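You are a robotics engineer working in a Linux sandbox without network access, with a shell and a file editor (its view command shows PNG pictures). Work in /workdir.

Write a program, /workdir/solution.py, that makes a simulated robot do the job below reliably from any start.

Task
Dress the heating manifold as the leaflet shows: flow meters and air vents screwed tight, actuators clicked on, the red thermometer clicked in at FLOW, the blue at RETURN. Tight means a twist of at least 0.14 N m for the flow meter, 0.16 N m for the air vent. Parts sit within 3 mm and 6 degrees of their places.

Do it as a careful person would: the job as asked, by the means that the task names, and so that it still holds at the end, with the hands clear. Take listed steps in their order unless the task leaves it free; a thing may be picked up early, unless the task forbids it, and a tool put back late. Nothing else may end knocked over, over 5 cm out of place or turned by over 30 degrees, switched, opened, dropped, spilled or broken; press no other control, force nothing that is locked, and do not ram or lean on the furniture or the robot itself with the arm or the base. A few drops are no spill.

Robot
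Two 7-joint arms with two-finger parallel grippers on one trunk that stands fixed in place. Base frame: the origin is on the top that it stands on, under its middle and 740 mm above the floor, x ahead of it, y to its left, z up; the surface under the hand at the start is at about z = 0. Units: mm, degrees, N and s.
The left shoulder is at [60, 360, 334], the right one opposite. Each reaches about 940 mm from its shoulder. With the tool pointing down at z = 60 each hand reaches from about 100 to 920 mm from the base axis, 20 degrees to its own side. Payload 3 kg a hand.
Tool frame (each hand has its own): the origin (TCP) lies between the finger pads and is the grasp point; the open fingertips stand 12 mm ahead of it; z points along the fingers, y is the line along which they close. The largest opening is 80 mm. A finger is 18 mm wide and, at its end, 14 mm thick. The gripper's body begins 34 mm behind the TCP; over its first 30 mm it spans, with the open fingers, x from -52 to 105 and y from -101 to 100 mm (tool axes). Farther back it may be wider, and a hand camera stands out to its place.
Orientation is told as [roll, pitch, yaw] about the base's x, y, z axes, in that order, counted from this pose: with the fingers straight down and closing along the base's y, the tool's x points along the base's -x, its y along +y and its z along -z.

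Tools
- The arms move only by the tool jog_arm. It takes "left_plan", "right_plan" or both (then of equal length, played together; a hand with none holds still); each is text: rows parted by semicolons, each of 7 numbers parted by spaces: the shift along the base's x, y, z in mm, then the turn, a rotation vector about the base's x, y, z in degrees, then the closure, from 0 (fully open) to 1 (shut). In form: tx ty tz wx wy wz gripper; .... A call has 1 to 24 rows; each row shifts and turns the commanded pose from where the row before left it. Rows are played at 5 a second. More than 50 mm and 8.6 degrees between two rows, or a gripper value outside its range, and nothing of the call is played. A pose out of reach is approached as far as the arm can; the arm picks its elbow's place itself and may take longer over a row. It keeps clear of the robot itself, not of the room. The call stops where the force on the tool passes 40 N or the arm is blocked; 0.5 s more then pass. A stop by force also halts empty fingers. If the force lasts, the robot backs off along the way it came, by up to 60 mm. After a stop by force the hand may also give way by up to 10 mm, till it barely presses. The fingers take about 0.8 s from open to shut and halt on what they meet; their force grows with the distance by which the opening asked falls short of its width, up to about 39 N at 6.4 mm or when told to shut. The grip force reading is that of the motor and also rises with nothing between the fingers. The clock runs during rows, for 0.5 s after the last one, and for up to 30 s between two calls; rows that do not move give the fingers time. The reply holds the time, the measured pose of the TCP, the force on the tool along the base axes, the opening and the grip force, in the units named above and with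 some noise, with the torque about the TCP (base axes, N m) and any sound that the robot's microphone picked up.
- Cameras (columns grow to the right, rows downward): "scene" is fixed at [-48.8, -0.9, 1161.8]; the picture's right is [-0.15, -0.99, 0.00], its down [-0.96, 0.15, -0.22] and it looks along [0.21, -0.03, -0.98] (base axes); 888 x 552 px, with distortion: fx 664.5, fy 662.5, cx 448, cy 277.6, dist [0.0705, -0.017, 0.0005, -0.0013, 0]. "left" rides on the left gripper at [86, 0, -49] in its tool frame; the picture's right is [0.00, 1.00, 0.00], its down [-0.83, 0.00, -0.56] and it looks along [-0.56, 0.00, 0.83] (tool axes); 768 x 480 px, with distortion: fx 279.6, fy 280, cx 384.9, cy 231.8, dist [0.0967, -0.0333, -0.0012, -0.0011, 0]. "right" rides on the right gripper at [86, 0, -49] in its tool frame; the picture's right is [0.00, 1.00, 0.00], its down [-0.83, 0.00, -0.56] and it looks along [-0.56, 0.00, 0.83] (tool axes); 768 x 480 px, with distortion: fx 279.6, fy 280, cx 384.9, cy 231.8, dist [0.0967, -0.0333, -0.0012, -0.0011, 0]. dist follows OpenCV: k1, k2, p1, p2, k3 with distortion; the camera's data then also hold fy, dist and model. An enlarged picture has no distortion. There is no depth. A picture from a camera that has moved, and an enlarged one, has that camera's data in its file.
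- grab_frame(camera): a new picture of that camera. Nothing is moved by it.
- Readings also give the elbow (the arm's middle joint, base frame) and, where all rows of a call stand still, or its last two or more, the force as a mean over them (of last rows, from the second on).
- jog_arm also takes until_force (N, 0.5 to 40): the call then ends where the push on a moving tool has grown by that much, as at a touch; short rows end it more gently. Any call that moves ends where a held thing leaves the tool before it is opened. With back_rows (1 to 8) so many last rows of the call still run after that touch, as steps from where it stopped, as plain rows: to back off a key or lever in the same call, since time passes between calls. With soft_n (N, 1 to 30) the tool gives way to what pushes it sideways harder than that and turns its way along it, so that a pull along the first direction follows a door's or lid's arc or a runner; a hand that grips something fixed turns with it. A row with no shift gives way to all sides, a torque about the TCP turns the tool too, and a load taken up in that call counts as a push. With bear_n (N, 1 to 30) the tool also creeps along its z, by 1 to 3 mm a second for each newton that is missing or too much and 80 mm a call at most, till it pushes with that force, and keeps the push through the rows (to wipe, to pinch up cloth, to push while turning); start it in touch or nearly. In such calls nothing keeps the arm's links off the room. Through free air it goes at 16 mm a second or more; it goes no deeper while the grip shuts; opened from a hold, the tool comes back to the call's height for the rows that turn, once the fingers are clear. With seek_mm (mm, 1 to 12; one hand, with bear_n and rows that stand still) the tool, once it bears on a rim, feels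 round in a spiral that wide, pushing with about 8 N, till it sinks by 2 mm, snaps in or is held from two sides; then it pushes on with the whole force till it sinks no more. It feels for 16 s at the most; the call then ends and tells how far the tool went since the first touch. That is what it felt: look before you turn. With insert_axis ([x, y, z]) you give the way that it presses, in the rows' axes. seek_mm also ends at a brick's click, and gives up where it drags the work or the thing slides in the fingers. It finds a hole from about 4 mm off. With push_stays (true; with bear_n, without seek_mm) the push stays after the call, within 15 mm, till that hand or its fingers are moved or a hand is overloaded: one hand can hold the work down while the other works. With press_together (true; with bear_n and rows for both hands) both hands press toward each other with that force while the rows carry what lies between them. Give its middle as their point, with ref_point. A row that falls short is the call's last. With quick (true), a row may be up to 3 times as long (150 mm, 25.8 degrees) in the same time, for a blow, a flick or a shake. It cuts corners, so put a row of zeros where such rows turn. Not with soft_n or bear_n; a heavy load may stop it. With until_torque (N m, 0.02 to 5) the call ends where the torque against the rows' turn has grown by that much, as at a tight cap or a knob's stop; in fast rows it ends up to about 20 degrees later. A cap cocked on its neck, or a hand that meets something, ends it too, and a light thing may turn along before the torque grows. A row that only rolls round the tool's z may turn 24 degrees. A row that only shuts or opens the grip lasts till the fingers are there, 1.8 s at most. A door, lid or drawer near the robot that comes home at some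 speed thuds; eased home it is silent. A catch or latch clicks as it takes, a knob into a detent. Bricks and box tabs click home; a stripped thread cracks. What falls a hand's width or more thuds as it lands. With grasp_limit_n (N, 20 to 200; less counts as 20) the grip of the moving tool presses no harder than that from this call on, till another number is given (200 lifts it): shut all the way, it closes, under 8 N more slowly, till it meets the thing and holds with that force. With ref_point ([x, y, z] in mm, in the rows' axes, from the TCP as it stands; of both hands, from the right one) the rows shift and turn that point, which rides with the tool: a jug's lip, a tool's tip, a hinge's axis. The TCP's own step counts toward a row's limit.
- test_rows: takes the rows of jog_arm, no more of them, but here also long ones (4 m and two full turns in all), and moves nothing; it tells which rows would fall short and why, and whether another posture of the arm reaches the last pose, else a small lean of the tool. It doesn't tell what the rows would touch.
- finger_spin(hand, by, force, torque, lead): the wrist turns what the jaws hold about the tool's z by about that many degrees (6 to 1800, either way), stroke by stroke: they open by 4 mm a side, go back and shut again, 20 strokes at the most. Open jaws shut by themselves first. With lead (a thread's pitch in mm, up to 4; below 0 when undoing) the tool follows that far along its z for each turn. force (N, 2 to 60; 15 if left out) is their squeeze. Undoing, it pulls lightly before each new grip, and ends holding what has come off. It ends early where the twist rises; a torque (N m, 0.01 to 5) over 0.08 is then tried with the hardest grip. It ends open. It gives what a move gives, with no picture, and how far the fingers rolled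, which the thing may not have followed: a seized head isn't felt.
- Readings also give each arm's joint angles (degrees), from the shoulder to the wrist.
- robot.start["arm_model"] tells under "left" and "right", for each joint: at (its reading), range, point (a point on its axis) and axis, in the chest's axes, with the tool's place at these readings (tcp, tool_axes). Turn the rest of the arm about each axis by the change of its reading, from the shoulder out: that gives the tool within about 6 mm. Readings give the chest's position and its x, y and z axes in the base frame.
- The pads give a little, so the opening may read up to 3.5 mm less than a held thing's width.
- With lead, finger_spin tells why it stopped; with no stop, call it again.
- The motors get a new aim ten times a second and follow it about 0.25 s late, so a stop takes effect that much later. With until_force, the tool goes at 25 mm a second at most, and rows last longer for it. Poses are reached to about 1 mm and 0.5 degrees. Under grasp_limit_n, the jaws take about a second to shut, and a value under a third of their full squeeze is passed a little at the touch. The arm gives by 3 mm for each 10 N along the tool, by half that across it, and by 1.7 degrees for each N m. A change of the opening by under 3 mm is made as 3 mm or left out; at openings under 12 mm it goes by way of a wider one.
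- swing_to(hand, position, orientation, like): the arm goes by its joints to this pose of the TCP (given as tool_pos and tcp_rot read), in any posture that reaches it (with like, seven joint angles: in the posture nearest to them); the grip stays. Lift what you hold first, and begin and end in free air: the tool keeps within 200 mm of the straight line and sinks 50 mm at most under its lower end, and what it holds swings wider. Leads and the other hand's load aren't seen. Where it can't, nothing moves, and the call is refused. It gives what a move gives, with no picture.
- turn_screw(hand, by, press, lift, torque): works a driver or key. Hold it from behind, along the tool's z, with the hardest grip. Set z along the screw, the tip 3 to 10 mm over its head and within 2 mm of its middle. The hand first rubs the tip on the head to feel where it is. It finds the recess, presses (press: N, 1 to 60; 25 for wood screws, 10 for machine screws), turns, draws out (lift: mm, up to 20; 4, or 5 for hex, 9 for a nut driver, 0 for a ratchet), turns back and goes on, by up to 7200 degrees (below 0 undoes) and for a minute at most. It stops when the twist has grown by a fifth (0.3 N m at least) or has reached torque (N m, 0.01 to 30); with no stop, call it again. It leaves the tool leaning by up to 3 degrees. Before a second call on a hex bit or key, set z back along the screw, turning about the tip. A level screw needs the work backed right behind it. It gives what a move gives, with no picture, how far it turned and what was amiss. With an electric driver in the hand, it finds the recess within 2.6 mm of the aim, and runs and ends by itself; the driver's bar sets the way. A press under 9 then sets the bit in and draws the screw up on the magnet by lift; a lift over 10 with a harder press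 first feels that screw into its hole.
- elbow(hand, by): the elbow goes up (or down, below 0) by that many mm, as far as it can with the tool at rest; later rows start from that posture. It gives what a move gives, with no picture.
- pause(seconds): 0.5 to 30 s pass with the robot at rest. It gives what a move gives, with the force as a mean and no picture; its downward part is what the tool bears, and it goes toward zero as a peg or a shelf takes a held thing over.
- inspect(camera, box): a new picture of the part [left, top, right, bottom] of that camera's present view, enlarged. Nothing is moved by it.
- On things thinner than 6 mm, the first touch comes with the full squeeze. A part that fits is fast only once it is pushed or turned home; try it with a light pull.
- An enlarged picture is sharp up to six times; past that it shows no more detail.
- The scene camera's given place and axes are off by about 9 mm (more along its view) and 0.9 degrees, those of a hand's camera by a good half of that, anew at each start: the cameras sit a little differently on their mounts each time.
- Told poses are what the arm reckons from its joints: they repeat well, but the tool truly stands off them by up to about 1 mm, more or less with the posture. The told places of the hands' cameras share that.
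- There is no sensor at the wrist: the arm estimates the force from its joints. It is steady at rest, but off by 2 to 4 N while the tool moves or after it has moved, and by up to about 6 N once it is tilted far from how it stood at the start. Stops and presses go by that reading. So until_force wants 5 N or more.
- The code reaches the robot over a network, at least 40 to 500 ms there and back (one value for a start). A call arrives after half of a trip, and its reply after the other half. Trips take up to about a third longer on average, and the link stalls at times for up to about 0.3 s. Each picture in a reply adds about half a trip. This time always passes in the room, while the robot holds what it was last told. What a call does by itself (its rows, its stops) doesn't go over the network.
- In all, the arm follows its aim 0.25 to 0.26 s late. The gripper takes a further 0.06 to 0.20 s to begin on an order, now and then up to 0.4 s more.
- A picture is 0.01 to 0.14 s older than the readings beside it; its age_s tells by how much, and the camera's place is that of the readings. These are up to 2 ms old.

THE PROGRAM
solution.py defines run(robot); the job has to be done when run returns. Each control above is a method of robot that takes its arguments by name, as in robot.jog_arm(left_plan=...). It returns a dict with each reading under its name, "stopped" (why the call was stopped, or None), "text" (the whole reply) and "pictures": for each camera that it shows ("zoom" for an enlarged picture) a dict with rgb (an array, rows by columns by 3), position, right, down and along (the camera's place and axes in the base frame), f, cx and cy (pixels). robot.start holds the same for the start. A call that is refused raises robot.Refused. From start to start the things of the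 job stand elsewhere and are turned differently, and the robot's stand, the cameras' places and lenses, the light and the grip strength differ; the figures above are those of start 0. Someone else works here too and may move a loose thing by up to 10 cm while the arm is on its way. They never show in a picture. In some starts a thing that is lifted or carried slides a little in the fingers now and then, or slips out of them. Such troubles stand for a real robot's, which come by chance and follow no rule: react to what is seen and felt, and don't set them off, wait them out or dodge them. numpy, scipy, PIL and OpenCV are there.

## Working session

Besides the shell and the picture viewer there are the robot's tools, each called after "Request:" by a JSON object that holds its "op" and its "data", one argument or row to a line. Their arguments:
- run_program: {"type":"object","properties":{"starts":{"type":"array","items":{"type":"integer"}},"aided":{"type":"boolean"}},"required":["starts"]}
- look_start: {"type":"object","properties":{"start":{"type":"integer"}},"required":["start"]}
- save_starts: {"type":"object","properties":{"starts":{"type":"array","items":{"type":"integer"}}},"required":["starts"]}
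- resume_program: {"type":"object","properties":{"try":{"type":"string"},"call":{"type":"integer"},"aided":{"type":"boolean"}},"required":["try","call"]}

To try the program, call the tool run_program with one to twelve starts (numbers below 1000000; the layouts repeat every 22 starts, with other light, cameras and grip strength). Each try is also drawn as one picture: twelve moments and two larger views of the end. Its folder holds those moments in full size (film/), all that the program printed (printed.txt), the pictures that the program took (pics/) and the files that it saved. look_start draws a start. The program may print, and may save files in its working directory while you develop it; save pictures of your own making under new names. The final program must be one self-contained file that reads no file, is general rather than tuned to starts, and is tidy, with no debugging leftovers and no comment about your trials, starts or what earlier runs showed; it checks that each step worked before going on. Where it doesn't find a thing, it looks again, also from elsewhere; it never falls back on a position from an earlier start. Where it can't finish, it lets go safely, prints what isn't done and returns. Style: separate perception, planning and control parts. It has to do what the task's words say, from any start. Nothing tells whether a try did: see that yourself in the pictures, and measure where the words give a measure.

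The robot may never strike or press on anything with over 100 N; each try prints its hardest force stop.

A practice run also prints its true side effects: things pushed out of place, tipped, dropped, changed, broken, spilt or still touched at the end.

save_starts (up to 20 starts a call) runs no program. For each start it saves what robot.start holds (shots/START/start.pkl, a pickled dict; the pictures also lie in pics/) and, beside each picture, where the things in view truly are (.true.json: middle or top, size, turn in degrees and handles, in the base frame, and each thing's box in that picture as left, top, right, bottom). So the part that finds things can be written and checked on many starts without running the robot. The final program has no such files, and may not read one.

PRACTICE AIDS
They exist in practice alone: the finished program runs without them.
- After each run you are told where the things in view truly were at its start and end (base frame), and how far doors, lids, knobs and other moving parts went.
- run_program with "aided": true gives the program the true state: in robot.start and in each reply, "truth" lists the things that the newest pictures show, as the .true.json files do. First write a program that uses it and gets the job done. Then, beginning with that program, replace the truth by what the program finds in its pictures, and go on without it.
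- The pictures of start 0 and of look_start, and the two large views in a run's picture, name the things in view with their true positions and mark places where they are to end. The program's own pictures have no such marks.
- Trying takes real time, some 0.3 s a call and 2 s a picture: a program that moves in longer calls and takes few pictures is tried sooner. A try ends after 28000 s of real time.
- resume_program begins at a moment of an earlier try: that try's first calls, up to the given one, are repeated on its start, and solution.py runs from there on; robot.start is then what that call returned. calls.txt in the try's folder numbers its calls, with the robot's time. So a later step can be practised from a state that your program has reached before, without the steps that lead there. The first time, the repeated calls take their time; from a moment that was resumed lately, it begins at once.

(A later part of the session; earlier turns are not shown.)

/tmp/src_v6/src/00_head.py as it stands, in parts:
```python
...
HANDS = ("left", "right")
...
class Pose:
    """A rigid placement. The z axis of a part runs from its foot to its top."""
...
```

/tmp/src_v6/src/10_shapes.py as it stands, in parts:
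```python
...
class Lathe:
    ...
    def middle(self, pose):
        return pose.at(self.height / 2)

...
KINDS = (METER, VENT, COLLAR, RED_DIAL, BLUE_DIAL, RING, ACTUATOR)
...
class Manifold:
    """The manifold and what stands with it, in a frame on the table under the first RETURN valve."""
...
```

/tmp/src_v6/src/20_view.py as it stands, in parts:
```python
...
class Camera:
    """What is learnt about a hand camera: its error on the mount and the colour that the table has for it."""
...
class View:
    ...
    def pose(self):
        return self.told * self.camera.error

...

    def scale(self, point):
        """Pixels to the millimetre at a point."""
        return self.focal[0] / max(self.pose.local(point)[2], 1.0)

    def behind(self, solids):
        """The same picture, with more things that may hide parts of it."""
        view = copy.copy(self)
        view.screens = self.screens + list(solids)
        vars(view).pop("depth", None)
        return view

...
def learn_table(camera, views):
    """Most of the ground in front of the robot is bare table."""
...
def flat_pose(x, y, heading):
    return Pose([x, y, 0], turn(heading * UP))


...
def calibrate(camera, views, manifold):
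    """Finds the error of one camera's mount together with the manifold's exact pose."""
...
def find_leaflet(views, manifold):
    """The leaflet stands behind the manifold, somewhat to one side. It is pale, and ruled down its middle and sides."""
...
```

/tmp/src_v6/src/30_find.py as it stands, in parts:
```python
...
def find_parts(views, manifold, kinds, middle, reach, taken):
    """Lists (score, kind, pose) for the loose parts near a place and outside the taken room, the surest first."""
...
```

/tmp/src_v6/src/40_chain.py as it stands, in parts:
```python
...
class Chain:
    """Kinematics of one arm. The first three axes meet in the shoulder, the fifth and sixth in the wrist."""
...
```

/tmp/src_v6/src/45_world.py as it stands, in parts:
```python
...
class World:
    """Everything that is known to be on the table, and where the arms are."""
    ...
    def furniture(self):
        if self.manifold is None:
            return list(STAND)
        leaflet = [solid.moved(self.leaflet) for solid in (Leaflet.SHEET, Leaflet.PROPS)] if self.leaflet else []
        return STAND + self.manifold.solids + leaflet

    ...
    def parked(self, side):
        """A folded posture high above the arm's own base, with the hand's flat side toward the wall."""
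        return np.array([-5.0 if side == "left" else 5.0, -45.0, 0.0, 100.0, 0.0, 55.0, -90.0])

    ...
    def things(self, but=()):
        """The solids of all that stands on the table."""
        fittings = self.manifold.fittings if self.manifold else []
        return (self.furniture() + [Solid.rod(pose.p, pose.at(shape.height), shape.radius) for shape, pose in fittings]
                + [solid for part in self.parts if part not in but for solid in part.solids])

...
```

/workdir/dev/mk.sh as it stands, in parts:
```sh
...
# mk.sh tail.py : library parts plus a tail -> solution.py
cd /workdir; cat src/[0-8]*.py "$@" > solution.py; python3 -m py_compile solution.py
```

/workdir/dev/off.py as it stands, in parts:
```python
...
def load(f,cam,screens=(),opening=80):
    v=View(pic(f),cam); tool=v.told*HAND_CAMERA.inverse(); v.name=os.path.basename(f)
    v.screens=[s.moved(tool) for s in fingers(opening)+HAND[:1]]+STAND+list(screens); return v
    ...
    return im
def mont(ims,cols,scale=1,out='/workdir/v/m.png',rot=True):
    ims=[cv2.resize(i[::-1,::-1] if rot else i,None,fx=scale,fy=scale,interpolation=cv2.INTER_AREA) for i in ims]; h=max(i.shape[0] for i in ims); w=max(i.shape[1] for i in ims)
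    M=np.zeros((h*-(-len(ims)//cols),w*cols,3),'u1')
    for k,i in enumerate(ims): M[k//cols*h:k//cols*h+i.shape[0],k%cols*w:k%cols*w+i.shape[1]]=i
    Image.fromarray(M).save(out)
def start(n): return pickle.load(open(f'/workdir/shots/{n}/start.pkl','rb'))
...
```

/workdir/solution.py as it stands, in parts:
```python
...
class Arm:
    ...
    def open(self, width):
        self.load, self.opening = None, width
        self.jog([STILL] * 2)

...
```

```bash
cd /workdir && grep -n "on_level" src/* dev/*.py | head; head -3 runs/072_start120/calls.txt; python3 - <<'E'
import cv2,numpy as np,glob
T=[]
for d in sorted(glob.glob('/workdir/runs/072_*')):
    im=cv2.imread(d+'/film.png'); print(d,im.shape, sorted(glob.glob(d+'/film/*'))[-3:])
E
```

```text
src/20_view.py:47:    def on_level(self, pixels, z):
1 2.3 s swing_to
2 5.0 s swing_to
3 6.7 s swing_to
/workdir/runs/072_start117 (1000, 1280, 3) ['/workdir/runs/072_start117/film/09_1667s.png', '/workdir/runs/072_start117/film/10_1948s.png', '/workdir/runs/072_start117/film/11_2274s.png']
/workdir/runs/072_start118 (1000, 1280, 3) ['/workdir/runs/072_start118/film/09_1586s.png', '/workdir/runs/072_start118/film/10_1855s.png', '/workdir/runs/072_start118/film/11_2136s.png']
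/workdir/runs/072_start119 (1000, 1280, 3) ['/workdir/runs/072_start119/film/09_1537s.png', '/workdir/runs/072_start119/film/10_1889s.png', '/workdir/runs/072_start119/film/11_2159s.png']
/workdir/runs/072_start120 (1000, 1280, 3) ['/workdir/runs/072_start120/film/09_1515s.png', '/workdir/runs/072_start120/film/10_1773s.png', '/workdir/runs/072_start120/film/11_2000s.png']
/workdir/runs/072_start121 (1000, 1280, 3) ['/workdir/runs/072_start121/film/09_1582s.png', '/workdir/runs/072_start121/film/10_1949s.png', '/workdir/runs/072_start121/film/11_2231s.png']
```

```bash
cd /workdir && cat > dev/ends.py <<'E'
import cv2,numpy as np,glob,sys
T=[]
for d in sorted(glob.glob('/workdir/runs/'+sys.argv[1]+'_*')):
    im=cv2.imread(sorted(glob.glob(d+'/film/*'))[-1]); h,w=im.shape[:2]
    c=cv2.resize(im[int(h*.12):int(h*.78),int(w*.22):int(w*.72)],(520,426),interpolation=cv2.INTER_CUBIC); cv2.putText(c,d.split('/')[-1],(4,18),0,.6,(0,255,255),2); T.append(c)
while len(T)%3: T.append(T[0]*0)
cv2.imwrite('/workdir/v/m.png',np.vstack([np.hstack(T[i:i+3]) for i in range(0,len(T),3)]))
E
python3 dev/ends.py 072; ls runs/072_start120; grep -n -i "stop" runs/072_start120/calls.txt | head
```

```text
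calls.txt
film
film.png
pics
printed.txt
solution.py
```

View /workdir/v/m.png

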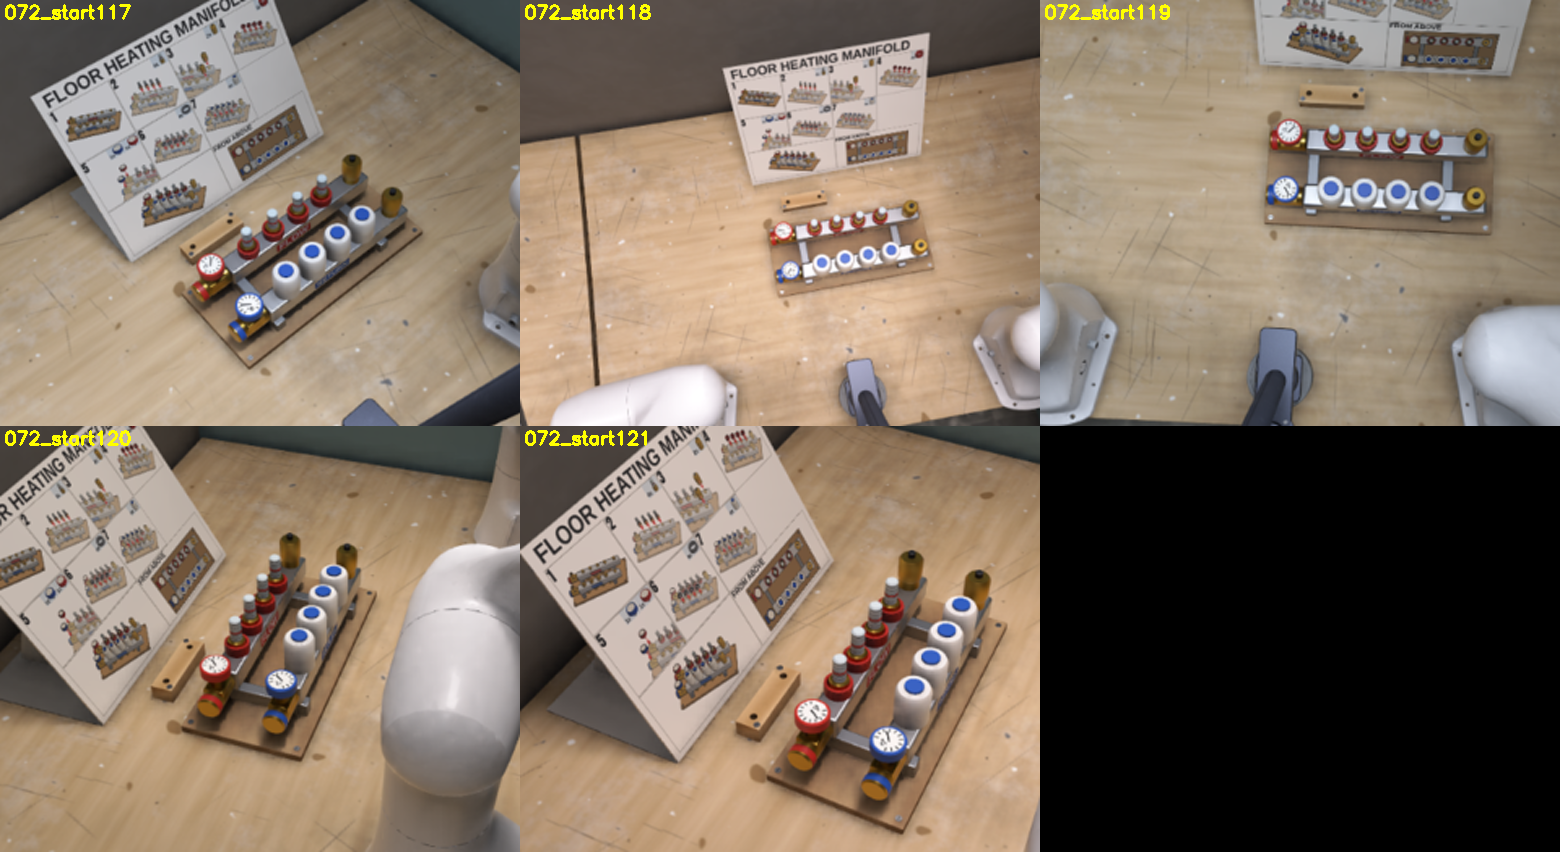

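```bash
cd /workdir && grep -h "stopped" runs/06[0-9]*/log.txt runs/07[01]*/log.txt | sed -E 's/.*stopped/stopped/; s/in row [0-9]+ //; s/\((left|right) hand\)//; s/[0-9.]+/N/g' | cut -c1-110 | sort | uniq -c | sort -rn | head -12; grep -E "stopped.*(passed|limit|40 N|exceed|too high)" runs/06[0-9]*/log.txt runs/07[01]*/log.txt | cut -c1-260 | head -20
```

```text
    187 stopped: the twist at the wrist rose to the torque asked for
     63 stopped : the force on the tool changed by as much as was asked; the commanded pose now lies on the row's line
     57 stopped : the held thing left the tool; the commanded pose is now the measured one
     25 stopped: it turns too hard, or the strokes slip, at about N N m
     22 stopped : the torque grew by the amount asked; the commanded pose is now the measured one
      7 stopped : the force on the tool passed its limit at N N (the readings are from after the stop); the commanded 
      4 stopped : it sank and bears again, or is held from two sides; the commanded pose is now the measured one
      3 stopped: the jaws are shut, and hold nothing
      1 stopped on its way
runs/060_start74/log.txt:[197] * swing_to r  t=478 [351.8 -41.5 122.4] F [-8.7 -6.5 31.9] w 27.7 q7 64.4 T -0.42 stopped (right hand): the force on the tool passed its limit at 67 N (the readings are from after the stop); the commanded pose is now the measured
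runs/061_start74/log.txt:[197] * swing_to r  t=477 [351.3 -43.5 113.4] F [ 1.8 -2.2 -1.2] w 30.0 q7 65.3 T -0.29 stopped (right hand): the force on the tool passed its limit at 47 N (the readings are from after the stop); the commanded pose is now the measured
runs/062_start82/log.txt:[418] * jog_arm r  t=1033 [ 375.  -180.6  103.2] F [-0.6  0.4 -0.6] w 31.5 q7 -43.8 T -0.09 stopped in row 5 (right hand): the force on the tool passed its limit at 40 N (the readings are from after the stop); the commanded pose is now
runs/062_start82/log.txt:[422] * jog_arm r  t=1038 [ 375.  -179.7  103. ] F [-0.7  0.  -0.6] w 31.5 q7 -84.0 T -0.02 stopped in row 3 (right hand): the force on the tool passed its limit at 40 N (the readings are from after the stop); the commanded pose is now
runs/063_start71/log.txt:[970] * jog_arm l {'until_force': 14} t=2082 [ 323.  -351.7   30.2] F [-0.6 -0.1  1.6] w 48.8 q7 60.7 T 0.03 stopped in row 2 (left hand): the force on the tool passed its limit at 40 N (the readings are from after the stop); the comma
runs/063_start88/log.txt:[709] * jog_arm l  t=1610 [284.  -65.5  78.4] F [-0.6  0.2  0.8] w 47.5 q7 -75.9 T -0.07 stopped in row 1 (left hand): the force on the tool passed its limit at 40 N (the readings are from after the stop); the commanded pose is now the
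runs/069_start98/log.txt:[523] * jog_arm r  t=1382 [285.1 -78.7 103.5] F [-0.8 -1.  -0.5] w 31.4 q7 -39.8 T -0.14 stopped in row 4 (right hand): the force on the tool passed its limit at 40 N (the readings are from after the stop); the commanded pose is now th
```

```bash
cd /workdir && python3 - <<'E'
import sys,re,glob; sys.path.insert(0,'dev'); from sub import *
s=open('src/20_view.py').read()
a=s.index('    def on_level'); b=s.index('    def scale')
open('src/20_view.py','w').write(s[:a]+s[b:])
fs=sorted(glob.glob('src/[0-8]*.py'))
for f in fs:
    t=open(f).read().strip('\n')
    open(f,'w').write(t+('\n' if f==fs[-1] else '\n\n\n'))
E
dev/mk.sh && diff /tmp/solution_clean_v6.py solution.py; python3 - <<'E'
import re,ast
s=open('/workdir/solution.py').read(); print(len(re.findall(r'\n{4,}',s)), len(s.split('\n')))
t=ast.parse(s)
# attributes that are set but never read, and arguments never used
attrs={n.attr for n in ast.walk(t) if isinstance(n,ast.Attribute) and isinstance(n.ctx,ast.Store)}-{n.attr for n in ast.walk(t) if isinstance(n,ast.Attribute) and isinstance(n.ctx,ast.Load)}
print('unread attrs',attrs)
for f in ast.walk(t):
    if isinstance(f,ast.FunctionDef):
        used={n.id for n in ast.walk(f) if isinstance(n,ast.Name) and isinstance(n.ctx,ast.Load)}
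        st={n.id for n in ast.walk(f) if isinstance(n,ast.Name) and isinstance(n.ctx,ast.Store)}|{a.arg for a in f.args.args}
        u=[x for x in st-used if x not in('_','self','cls')]
        if u: print(f.name,u)
E
grep -n "#" solution.py | grep -v "=====" | cut -c1-170
```

```text
414,415d413
< 
< 
461,464d458
<     def on_level(self, pixels, z):
<         rays = self.rays(pixels)
<         return self.pose.p + rays * ((z - self.pose.p[2]) / np.minimum(rays[:, 2:], -1e-6))
< 
2433a2428,2429
> 
> 
0 2515
unread attrs set()
taking ['kind']
leaving ['taken']
_calibrate ['views']
19:# Geometry
180:# What the things look like
383:# The gripper in its tool frame, and the robot's own stand in the base frame.
393:# Balls that cover an arm from the elbow to the hand: a joint, the way from its point along its own axis and along
394:# the next one (after the last, the tool's y), and a radius. The forearm ends in a blade that stands out to one side.
399:# The room into which the robot does not let an elbow go, that behind its stand to which no way leads a wrist,
400:# and that round the arms' bases which it bars to a hand.
415:# Perception
874:# Planning
1355:# Grips with which a part can be fitted, put on its foot elsewhere, and laid down elsewhere; the best come first.
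1746:# Control
2120:    # Screwed parts: the grip on their widest brass, its squeeze, and the twist in N m from which they are tight.
2431:# The job
2512:        except Exception as fault:  # Whatever ends a step, the hands still let go and move clear.
```

```bash
cd /workdir && cp solution.py /tmp/solution_clean_v7.py && rm -rf /tmp/src_v7 && cp -r src /tmp/src_v7
```

```text
(no output)
```

Request:
{"op": "run_program", "data": {
  "starts": [122,123,124,125,126]
}}

```text
start 122: the program ran to its end; ended at 2169 s after 962 calls; force stops 1, the hardest at 40 N; side effects: none; picture: runs/073_start122/film.png
truly, at the start (base frame, mm): locking collar middle [147.0, -156.0, 8.0], turned 43.0 degrees; adapter ring middle [203.0, -415.0, 6.0], turned 96.0 degrees; locking collar middle [430.0, 104.0, 8.0], turned -108.0 degrees; adapter ring middle [446.0, -397.0, 6.0], turned -2.0 degrees; locking collar middle [215.0, 82.0, 8.0], turned 49.0 degrees; adapter ring middle [208.0, -91.0, 6.0], turned 128.0 degrees; locking collar middle [142.0, -76.0, 8.0], turned 179.0 degrees; adapter ring middle [180.0, -233.0, 6.0], turned 160.0 degrees; flow meter middle [350.0, 132.0, 28.0], turned -82.0 degrees; valve actuator middle [277.0, -402.0, 27.0], turned -94.0 degrees; flow meter middle [287.0, 240.0, 11.0], turned 131.0 degrees; valve actuator middle [377.0, -464.0, 21.0], turned -63.0 degrees; flow meter middle [286.0, 138.0, 28.0], turned -117.0 degrees; valve actuator middle [548.0, -415.0, 21.0], turned -178.0 degrees; flow meter middle [479.0, 194.0, 11.0], turned 92.0 degrees; valve actuator middle [513.0, -524.0, 21.0], turned 8.0 degrees
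truly, at the end (base frame, mm): locking collar middle [375.0, -165.0, 74.0], turned -127.0 degrees; adapter ring middle [285.0, -115.0, 72.0], turned -44.0 degrees; locking collar middle [375.0, -65.0, 74.0], turned -149.0 degrees; adapter ring middle [285.0, -65.0, 72.0], turned 118.0 degrees; locking collar middle [375.0, -115.0, 74.0], turned 6.0 degrees; adapter ring middle [285.0, -166.0, 72.0], turned -12.0 degrees; locking collar middle [375.0, -215.0, 74.0], turned 128.0 degrees; adapter ring middle [285.0, -216.0, 72.0], turned -100.0 degrees; flow meter middle [375.0, -65.0, 94.0], turned 110.0 degrees; valve actuator middle [285.0, -65.0, 93.0], turned -108.0 degrees; flow meter middle [375.0, -215.0, 94.0], turned 53.0 degrees; valve actuator middle [285.0, -165.0, 93.0], turned 14.0 degrees; flow meter middle [375.0, -115.0, 94.0], turned -98.0 degrees; valve actuator middle [285.0, -215.0, 93.0], turned 21.0 degrees; flow meter middle [375.0, -165.0, 94.0], turned 159.0 degrees; valve actuator middle [285.0, -115.0, 93.0], turned 52.0 degrees
Trying again: the air vent is not where it was expected.
The manifold is dressed.

start 123: the program ran to its end; ended at 2237 s after 1026 calls; force stops 0; side effects: none; picture: runs/073_start123/film.png
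truly, at the start (base frame, mm): locking collar middle [519.0, 155.0, 8.0], turned 54.0 degrees; adapter ring middle [190.0, -126.0, 6.0], turned -121.0 degrees; locking collar middle [166.0, 118.0, 8.0], turned 14.0 degrees; adapter ring middle [350.0, -395.0, 6.0], turned -12.0 degrees; locking collar middle [139.0, 29.0, 8.0], turned -14.0 degrees; adapter ring middle [183.0, -284.0, 6.0], turned -168.0 degrees; locking collar middle [326.0, 249.0, 8.0], turned -135.0 degrees; adapter ring middle [236.0, -554.0, 6.0], turned -62.0 degrees; flow meter middle [442.0, 90.0, 28.0], turned -93.0 degrees; valve actuator middle [290.0, -395.0, 27.0], turned -88.0 degrees; flow meter middle [290.0, 137.0, 11.0], turned 134.0 degrees; valve actuator middle [348.0, -497.0, 21.0], turned -158.0 degrees; flow meter middle [379.0, 132.0, 11.0], turned -95.0 degrees; valve actuator middle [582.0, -438.0, 21.0], turned 128.0 degrees; flow meter middle [446.0, 231.0, 11.0], turned -53.0 degrees; valve actuator middle [452.0, -492.0, 21.0], turned -74.0 degrees
truly, at the end (base frame, mm): locking collar middle [375.0, -66.0, 74.0], turned 54.0 degrees; adapter ring middle [285.0, -66.0, 72.0], turned 114.0 degrees; locking collar middle [375.0, -215.0, 74.0], turned 151.0 degrees; adapter ring middle [285.0, -165.0, 72.0], turned -71.0 degrees; locking collar middle [375.0, -165.0, 74.0], turned -4.0 degrees; adapter ring middle [285.0, -116.0, 72.0], turned 70.0 degrees; locking collar middle [375.0, -115.0, 74.0], turned -117.0 degrees; adapter ring middle [285.0, -215.0, 72.0], turned -42.0 degrees; flow meter middle [375.0, -65.0, 94.0], turned -124.0 degrees; valve actuator middle [285.0, -65.0, 93.0], turned -112.0 degrees; flow meter middle [375.0, -215.0, 94.0], turned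 57.0 degrees; valve actuator middle [285.0, -165.0, 93.0], turned -10.0 degrees; flow meter middle [375.0, -165.0, 94.0], turned -87.0 degrees; valve actuator middle [285.0, -215.0, 93.0], turned -5.0 degrees; flow meter middle [375.0, -115.0, 94.0], turned -123.0 degrees; valve actuator middle [285.0, -115.0, 93.0], turned 91.0 degrees
The manifold is dressed.

start 124: the program ran to its end; ended at 2135 s after 945 calls; force stops 0; side effects: none; picture: runs/073_start124/film.png
truly, at the start (base frame, mm): locking collar middle [402.0, 248.0, 8.0], turned -14.0 degrees; adapter ring middle [168.0, -118.0, 6.0], turned 8.0 degrees; locking collar middle [519.0, 111.0, 8.0], turned -174.0 degrees; adapter ring middle [145.0, -234.0, 6.0], turned 155.0 degrees; locking collar middle [91.0, -113.0, 8.0], turned 34.0 degrees; adapter ring middle [180.0, -179.0, 6.0], turned -1.0 degrees; locking collar middle [203.0, 24.0, 8.0], turned -78.0 degrees; adapter ring middle [186.0, -449.0, 6.0], turned -43.0 degrees; flow meter middle [141.0, 99.0, 11.0], turned -147.0 degrees; valve actuator middle [304.0, -401.0, 21.0], turned 37.0 degrees; flow meter middle [226.0, 177.0, 11.0], turned -138.0 degrees; valve actuator middle [376.0, -551.0, 21.0], turned -167.0 degrees; flow meter middle [403.0, 71.0, 11.0], turned -43.0 degrees; valve actuator middle [397.0, -377.0, 27.0], turned -80.0 degrees; flow meter middle [389.0, 175.0, 28.0], turned -86.0 degrees; valve actuator middle [445.0, -455.0, 21.0], turned -179.0 degrees
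truly, at the end (base frame, mm): locking collar middle [375.0, -115.0, 74.0], turned -134.0 degrees; adapter ring middle [285.0, -116.0, 72.0], turned 178.0 degrees; locking collar middle [375.0, -65.0, 74.0], turned 144.0 degrees; adapter ring middle [285.0, -215.0, 72.0], turned -105.0 degrees; locking collar middle [375.0, -215.0, 74.0], turned -38.0 degrees; adapter ring middle [285.0, -66.0, 72.0], turned -115.0 degrees; locking collar middle [375.0, -166.0, 74.0], turned 163.0 degrees; adapter ring middle [285.0, -165.0, 72.0], turned -125.0 degrees; flow meter middle [375.0, -215.0, 94.0], turned -57.0 degrees; valve actuator middle [285.0, -165.0, 93.0], turned -46.0 degrees; flow meter middle [375.0, -115.0, 94.0], turned 46.0 degrees; valve actuator middle [285.0, -115.0, 93.0], turned 62.0 degrees; flow meter middle [375.0, -165.0, 94.0], turned 36.0 degrees; valve actuator middle [285.0, -65.0, 93.0], turned -58.0 degrees; flow meter middle [375.0, -65.0, 94.0], turned -92.0 degrees; valve actuator middle [285.0, -215.0, 93.0], turned 24.0 degrees
The manifold is dressed.

start 125: the program ran to its end; ended at 1021 s after 549 calls; force stops 0; side effects: none; picture: runs/073_start125/film.png
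truly, at the start (base frame, mm): locking collar middle [170.0, -78.0, 8.0], turned 101.0 degrees; adapter ring middle [503.0, -264.0, 6.0], turned 118.0 degrees; locking collar middle [170.0, 242.0, 8.0], turned 173.0 degrees; adapter ring middle [454.0, -415.0, 6.0], turned 14.0 degrees; locking collar middle [189.0, 75.0, 8.0], turned -150.0 degrees; adapter ring middle [135.0, -244.0, 6.0], turned 114.0 degrees; locking collar middle [210.0, 350.0, 8.0], turned -45.0 degrees; adapter ring middle [125.0, -167.0, 6.0], turned -42.0 degrees; flow meter middle [340.0, 213.0, 11.0], turned -11.0 degrees; valve actuator middle [265.0, -272.0, 21.0], turned 90.0 degrees; flow meter middle [233.0, 203.0, 11.0], turned -171.0 degrees; valve actuator middle [320.0, -396.0, 27.0], turned -108.0 degrees; flow meter middle [414.0, 195.0, 28.0], turned -112.0 degrees; valve actuator middle [394.0, -291.0, 21.0], turned 57.0 degrees; flow meter middle [374.0, 303.0, 11.0], turned 143.0 degrees; valve actuator middle [581.0, -334.0, 21.0], turned -95.0 degrees
truly, at the end (base frame, mm): locking collar middle [170.0, -78.0, 8.0], turned 101.0 degrees; adapter ring middle [503.0, -264.0, 6.0], turned 118.0 degrees; locking collar middle [170.0, 242.0, 8.0], turned 173.0 degrees; adapter ring middle [454.0, -415.0, 6.0], turned 14.0 degrees; locking collar middle [189.0, 75.0, 8.0], turned -150.0 degrees; adapter ring middle [135.0, -244.0, 6.0], turned 114.0 degrees; locking collar middle [210.0, 350.0, 8.0], turned -45.0 degrees; adapter ring middle [125.0, -167.0, 6.0], turned -42.0 degrees; flow meter middle [610.0, -343.0, 11.0], turned -69.0 degrees; valve actuator middle [265.0, -272.0, 21.0], turned 90.0 degrees; flow meter middle [375.0, -65.0, 94.0], turned -48.0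 degrees; valve actuator middle [320.0, -396.0, 27.0], turned -108.0 degrees; flow meter middle [375.0, 35.0, 94.0], turned -118.0 degrees; valve actuator middle [394.0, -291.0, 21.0], turned 57.0 degrees; flow meter middle [375.0, -15.0, 94.0], turned -40.0 degrees; valve actuator middle [573.0, -326.0, 20.0], turned 131.0 degrees
Trying again: the flow meter slipped out of the fingers.
Giving up: there is no flow meter that the arms can get at.
Not done: fitting the flow meter 4, fitting the air vent at FLOW, fitting the air vent at RETURN, fitting the locking collar 1, fitting the locking collar 2, fitting the locking collar 3, fitting the locking collar 4, fitting the red thermometer at FLOW, fitting the blue thermometer at RETURN, fitting the adapter ring 1, fitting the adapter ring 2, fitting the adapter ring 3, fitting the adapter ring 4, fitting the actuator 1, fitting the actuator 2, fitting the actuator 3, fitting the actuator 4.

start 126: the program ran to its end; ended at 2268 s after 1054 calls; force stops 2, the hardest at 40 N; side effects: none; picture: runs/073_start126/film.png
truly, at the start (base frame, mm): locking collar middle [182.0, -34.0, 8.0], turned -76.0 degrees; adapter ring middle [181.0, -201.0, 6.0], turned 83.0 degrees; locking collar middle [432.0, 395.0, 8.0], turned -5.0 degrees; adapter ring middle [62.0, -239.0, 6.0], turned 33.0 degrees; locking collar middle [569.0, 246.0, 8.0], turned 64.0 degrees; adapter ring middle [412.0, -242.0, 6.0], turned -142.0 degrees; locking collar middle [109.0, 242.0, 8.0], turned 115.0 degrees; adapter ring middle [174.0, -385.0, 6.0], turned 55.0 degrees; flow meter middle [298.0, 246.0, 28.0], turned -65.0 degrees; valve actuator middle [316.0, -278.0, 21.0], turned -160.0 degrees; flow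 meter middle [438.0, 294.0, 11.0], turned 28.0 degrees; valve actuator middle [358.0, -357.0, 27.0], turned -107.0 degrees; flow meter middle [427.0, 159.0, 11.0], turned 157.0 degrees; valve actuator middle [527.0, -332.0, 21.0], turned 111.0 degrees; flow meter middle [458.0, 238.0, 11.0], turned 42.0 degrees; valve actuator middle [439.0, -421.0, 21.0], turned 14.0 degrees
truly, at the end (base frame, mm): locking collar middle [376.0, -66.0, 74.0], turned -57.0 degrees; locking collar middle [375.0, -15.0, 74.0], turned -138.0 degrees; locking collar middle [375.0, 36.0, 74.0], turned 34.0 degrees; locking collar middle [375.0, -115.0, 74.0], turned 105.0 degrees; flow meter middle [375.0, 35.0, 94.0], turned -101.0 degrees; valve actuator middle [285.0, -115.0, 93.0], turned -160.0 degrees; flow meter middle [375.0, -65.0, 94.0], turned -99.0 degrees; valve actuator middle [285.0, 35.0, 93.0], turned -72.0 degrees; flow meter middle [375.0, -115.0, 94.0], turned -72.0 degrees; valve actuator middle [285.0, -65.0, 93.0], turned 38.0 degrees; flow meter middle [375.0, -15.0, 94.0], turned -88.0 degrees; valve actuator middle [285.0, -15.0, 93.0], turned 112.0 degrees; air vent middle [375.0, -180.0, 93.0], turned -71.0 degrees; red thermometer middle [375.0, 104.0, 84.0], turned -84.0 degrees; air vent middle [285.0, -180.0, 93.0], turned -109.0 degrees; blue thermometer middle [285.0, 104.0, 84.0], turned 144.0 degrees
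Trying again: the actuator slipped out of the fingers.
Trying again: the actuator slipped out of the fingers.
Trying again: the actuator slipped out of the fingers.
The manifold is dressed.
```

```bash
cd /workdir && python3 - <<'E'
import glob,os,cv2,numpy as np
d='/workdir/runs/073_start125'
fs=sorted((f for f in glob.glob(d+'/pics/*.png') if '/000_' not in f),key=lambda f:int(os.path.basename(f).split('_')[0]))
calls=[(int(l.split()[0]),l.split()[1],l.split()[-1]) for l in open(d+'/calls.txt') if l.split() and l.split()[-1] in('inspect','grab_frame')]
print(len(fs),len(calls)); print(' '.join(f'{c[0]}:{os.path.basename(f)[:-4]}' for c,f in zip(calls,fs)))
E
```

```text
130 130
4:005_left 7:008_left 10:012_left 13:015_left 16:019_left 17:020_zoom 20:023_left 21:024_zoom 24:028_left 25:029_zoom 29:034_right 32:037_right 35:041_right 38:044_right 41:048_right 42:049_zoom 45:052_right 46:053_zoom 49:057_right 50:058_zoom 55:065_zoom 66:079_zoom 71:085_zoom 79:095_zoom 95:114_zoom 100:120_zoom 114:136_zoom 118:141_zoom 129:153_zoom 130:154_zoom 163:191_zoom 170:199_zoom 179:209_zoom 184:214_zoom 191:221_zoom 200:231_zoom 201:232_zoom 234:269_zoom 240:275_zoom 253:289_right 257:293_right 264:301_left 267:304_left 270:307_left 273:310_left 276:313_left 277:314_zoom 280:317_left 281:318_zoom 284:321_left 285:322_zoom 289:326_right 292:329_right 295:333_right 298:336_right 301:339_right 302:340_zoom 305:343_right 306:344_zoom 309:347_right 310:348_zoom 315:353_zoom 327:366_zoom 334:373_zoom 342:382_zoom 347:387_zoom 354:394_zoom 364:405_zoom 365:406_zoom 398:441_zoom 402:445_left 405:448_left 408:451_left 411:454_left 414:457_left 415:458_zoom 418:461_left 419:462_zoom 422:465_left 423:466_zoom 427:470_right 430:474_right 433:477_right 436:480_right 439:483_right 440:484_zoom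 443:487_right 444:488_zoom 447:491_right 448:492_zoom 452:496_left 455:499_left 458:502_left 461:505_left 464:508_left 465:509_zoom 468:512_left 469:513_zoom 472:516_left 473:517_zoom 477:522_right 480:525_right 483:528_right 486:531_right 489:534_right 490:535_zoom 493:538_right 494:539_zoom 497:542_right 498:543_zoom 502:547_left 505:550_left 508:553_left 511:556_left 514:559_left 515:560_zoom 518:563_left 519:564_zoom 522:568_left 523:569_zoom 527:573_right 530:576_right 533:579_right 536:582_right 539:585_right 540:586_zoom 543:589_right 544:590_zoom 547:593_right 548:594_zoom
```

View /workdir/runs/073_start125/film.png

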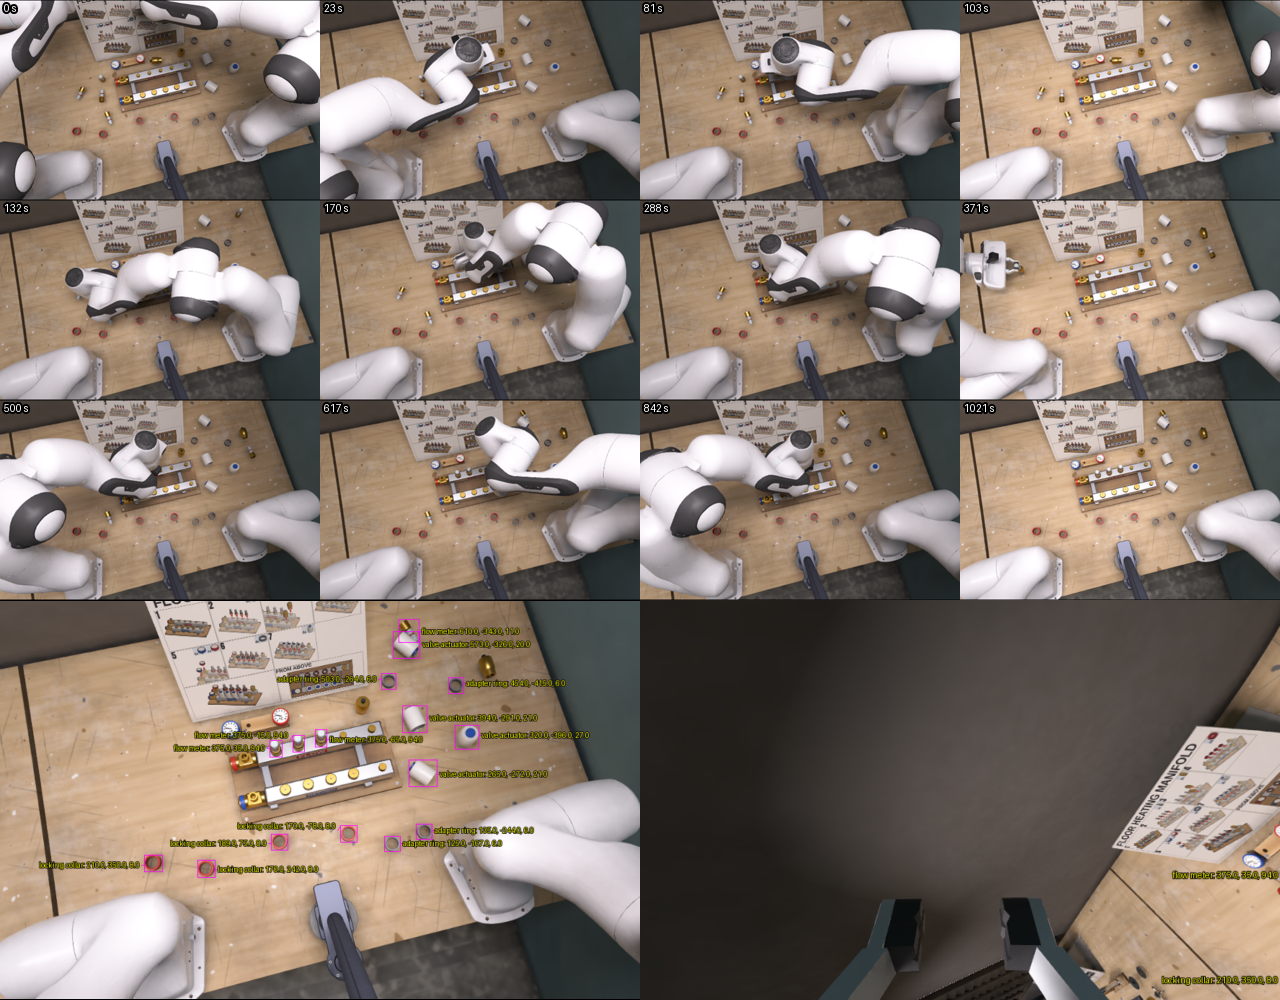

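```bash
cd /workdir && export OMP_NUM_THREADS=1 OPENBLAS_NUM_THREADS=1 && cat dev/off.py && cat > /tmp/b1.py <<'E'
exec(open('/workdir/dev/st.py').read())
d='/workdir/runs/073_start125'
fs=sorted((f for f in glob.glob(d+'/pics/*.png') if '/000_' not in f),key=lambda f:int(os.path.basename(f).split('_')[0]))
num=lambda f:int(os.path.basename(f).split('_')[0])
s=start(125%22); w=World({h:Chain(s['arm_model'][h],Pose(s['chest position'],np.transpose(s['chest axes']))) for h in HANDS})
C={h:Camera() for h in HANDS}; M=Manifold(flat_pose(285,35,0)); V={}; Ms=[]
for h,(a,b) in zip(HANDS,((1,30),(31,60))):
    V[h]=[load(f,C[h],M.solids) for f in fs if a<=num(f)<=b]; wide=[v for v,f in zip(V[h],[f for f in fs if a<=num(f)<=b]) if 'zoom' not in f]
    learn_table(C[h],wide); Ms.append(calibrate(C[h],V[h],M)); print(Ms[-1].pose.p)
w.manifold=Ms[1]; W=V['left']+V['right']; w.leaflet=find_leaflet([v for v in W if v.lens.any()],w.manifold); w.surveyed=True; w.joints={h:w.parked(h) for h in HANDS}
F=find_parts([v.behind(w.furniture()) for v in W],w.manifold,KINDS,w.manifold.pose([75,52,0]),(385,730),w.things())
for sc,k,p in F: print('%.2f'%sc,k.name,k.middle(p),p.axis)
pickle.dump(dict(C={h:(c.error.p,c.error.R,c.table) for h,c in C.items()},M=(w.manifold.pose.p,w.manifold.pose.R),L=(w.leaflet.p,w.leaflet.R),F=[(sc,k.name,p.p,p.R) for sc,k,p in F]),open('/tmp/w125.pkl','wb'))
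E
(python3 /tmp/b1.py > /tmp/b1.out 2>&1 &) ; python3 - <<'E'
import glob,os,cv2,numpy as np
d='/workdir/runs/073_start125/pics/'
I=[cv2.imread(d+n+'.png') for n in ('289_right','293_right','326_right','336_right','470_right','522_right')]
M=np.vstack([np.hstack(I[i:i+2]) for i in (0,2,4)]); cv2.imwrite('/workdir/v/m.png',M)
E
```

```text
"""offline helpers"""
import glob,json,os,pickle,time,sys
from PIL import Image
exec(''.join(open(f).read() for f in sorted(glob.glob(os.environ.get('SRC','/workdir/src')+'/[0-8]*.py'))))
np.set_printoptions(precision=2,suppress=True,linewidth=170)
def pic(f):
    j=json.load(open(f[:-4]+'.json')); j['rgb']=np.array(Image.open(f).convert('RGB')); return j
def load(f,cam,screens=(),opening=80):
    v=View(pic(f),cam); tool=v.told*HAND_CAMERA.inverse(); v.name=os.path.basename(f)
    v.screens=[s.moved(tool) for s in fingers(opening)+HAND[:1]]+STAND+list(screens); return v
def draw(v,bodies,solids=(),gamma=.8,up=1):
    im=(255*(v.rgb/255.)**gamma).astype('u1'); im=cv2.resize(im,None,fx=up,fy=up,interpolation=cv2.INTER_CUBIC)
    def dots(P,col):
        px,seen=v.look(P)
        for u in (px[seen]+.5)*up-.5: cv2.circle(im,(int(u[0]*16),int(u[1]*16)),10,col,-1,cv2.LINE_AA,4)
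    for shape,pose in bodies: dots(shape.edges(pose,v.pose.p,max(1,3/up/v.scale(pose.p)))[0],(0,255,0))
    for s in solids:
        P=s.surface(4); L=np.abs(s.pose.local(P))/s.half
        dots(P[(((L>.999).sum(1)>=2) if not s.cylinder else (L[:,2]>.999)&(np.hypot(L[:,0],L[:,1])>.99))&(P[:,2]>-1)],(255,0,255))
    return im
def mont(ims,cols,scale=1,out='/workdir/v/m.png',rot=True):
    ims=[cv2.resize(i[::-1,::-1] if rot else i,None,fx=scale,fy=scale,interpolation=cv2.INTER_AREA) for i in ims]; h=max(i.shape[0] for i in ims); w=max(i.shape[1] for i in ims)
    M=np.zeros((h*-(-len(ims)//cols),w*cols,3),'u1')
    for k,i in enumerate(ims): M[k//cols*h:k//cols*h+i.shape[0],k%cols*w:k%cols*w+i.shape[1]]=i
    Image.fromarray(M).save(out)
def start(n): return pickle.load(open(f'/workdir/shots/{n}/start.pkl','rb'))
class Fake:
    """kinematic stand-in for the robot"""
    class Refused(Exception): pass
    def __init__(s,n):
        s.start=start(n); s.r={k:v for k,v in s.start.items() if k not in('pictures','arm_model')}; s.n=0
        s.ch={h:Chain(s.start['arm_model'][h],Pose(s.start['chest position'],np.transpose(s.start['chest axes']))) for h in HANDS}
    def swing_to(s,hand,position,orientation,like):
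        s.n+=1; s.r=dict(s.r); s.r.update({hand+'_tool_pos':position,hand+'_tcp_rot':orientation,hand+'_joint angles':like}); return s.r
    def jog_arm(s,**k): return s.r
    def grab_frame(s,camera): print('   pic',camera,np.round(s.r[camera+'_tool_pos']),np.round(s.r[camera+'_tcp_rot']),np.round(s.r[camera+'_joint angles']),s.n); return {'pictures':s.start['pictures']}
    def inspect(s,camera,box): return {'pictures':{'zoom':s.start['pictures'][camera]}}
def survey_of(d):
    """calibrated views of a survey run"""
    cams={h:Camera() for h in HANDS}; W=[];Z=[]; last=None
    for f in sorted(glob.glob(d+'/pics/*.png')):
        k=f[:-4].split('_')[-1]
        if '/000_' in f or k=='scene': continue
        if k=='zoom': Z.append(load(f,cams[last]))
        else: last=k; W.append(load(f,cams[k]))
    Z=Z[:-1]
    for h in HANDS: learn_table(cams[h],[v for v in W if v.camera is cams[h]])
    m0=find_manifold(W); ms={h:calibrate(c,[v for v in W+Z if v.camera is c],m0) for h,c in cams.items()}
    for h in HANDS: cams[h].m=ms[h]
    a,b=ms.values(); m=Manifold(Pose((a.pose.p+b.pose.p)/2,turn(UP*(heading_of(a.pose.R[:,0]+b.pose.R[:,0])))))
    for v in W+Z: v.screens+=m.solids; v.__dict__.pop('depth',None)
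    lf=find_leaflet(W,m)
    for v in W+Z: v.screens.append(Leaflet.SHEET.moved(lf)); v.__dict__.pop('depth',None)
    return W,Z,m,lf,cams,pickle.load(open(d+'/truth.pkl','rb'))
def cached(d):
    f='/tmp/cache_'+os.path.basename(d)+'.pkl'
    if not os.path.exists(f):
        W,Z,m,lf,cams,T=survey_of(d); pickle.dump(([(v.name,[h for h in HANDS if cams[h] is v.camera][0]) for v in W+Z],len(W),(m.pose.p,m.pose.R),(lf.p,lf.R),{h:(c.error.p,c.error.R,c.table) for h,c in cams.items()},T),open(f,'wb'))
    names,n,m,lf,cs,T=pickle.load(open(f,'rb')); m=Manifold(Pose(*m)); lf=Pose(*lf); cams={h:Camera() for h in HANDS}
    for h,c in cams.items(): c.error=Pose(*cs[h][:2]); c.table=cs[h][2]
    V=[load(d+'/pics/'+k,cams[h],m.solids+[Leaflet.SHEET.moved(lf)]) for k,h in names]
    return V[:n],V[n:],m,lf,cams,T
SURVEYS=sorted(glob.glob('/workdir/runs/019_*')+glob.glob('/workdir/runs/020_*'))
def truth_error(kind,pose,T):
    c=[t for t in T if kind.name in t['name']]
    if not c: return None
    t=min(c,key=lambda t:np.linalg.norm(kind.middle(pose)-t['centre'])); d=kind.middle(pose)-t['centre']
    return d,angle_between(pose.axis,direction(t['yaw'],t['tilt']))
def found(d):
    return [([k for k in KINDS if k.name==n][0],Pose(p,R)) for n,p,R in pickle.load(open('/tmp/found_'+os.path.basename(d)+'.pkl','rb'))]
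def crop(v,k,P,size=200,r=55,dots=True):
    c=k.middle(P); u=v.look(c[None])[0][0]; h=r*v.scale(c); up=size/2/h
    A=np.array([[up,0,size/2-up*u[0]],[0,up,size/2-up*u[1]]])
    im=cv2.warpAffine((255*(v.rgb/255.)**.8).astype('u1'),A,(size,size),flags=cv2.INTER_CUBIC)
    if dots:
        px,seen=v.look(k.edges(P,v.pose.p,r*8/size)[0])
        for w in px[seen]@A[:,:2].T+A[:,2]: cv2.circle(im,(int(w[0]*16),int(w[1]*16)),8,(0,255,0),-1,cv2.LINE_AA,4)
    return im
```

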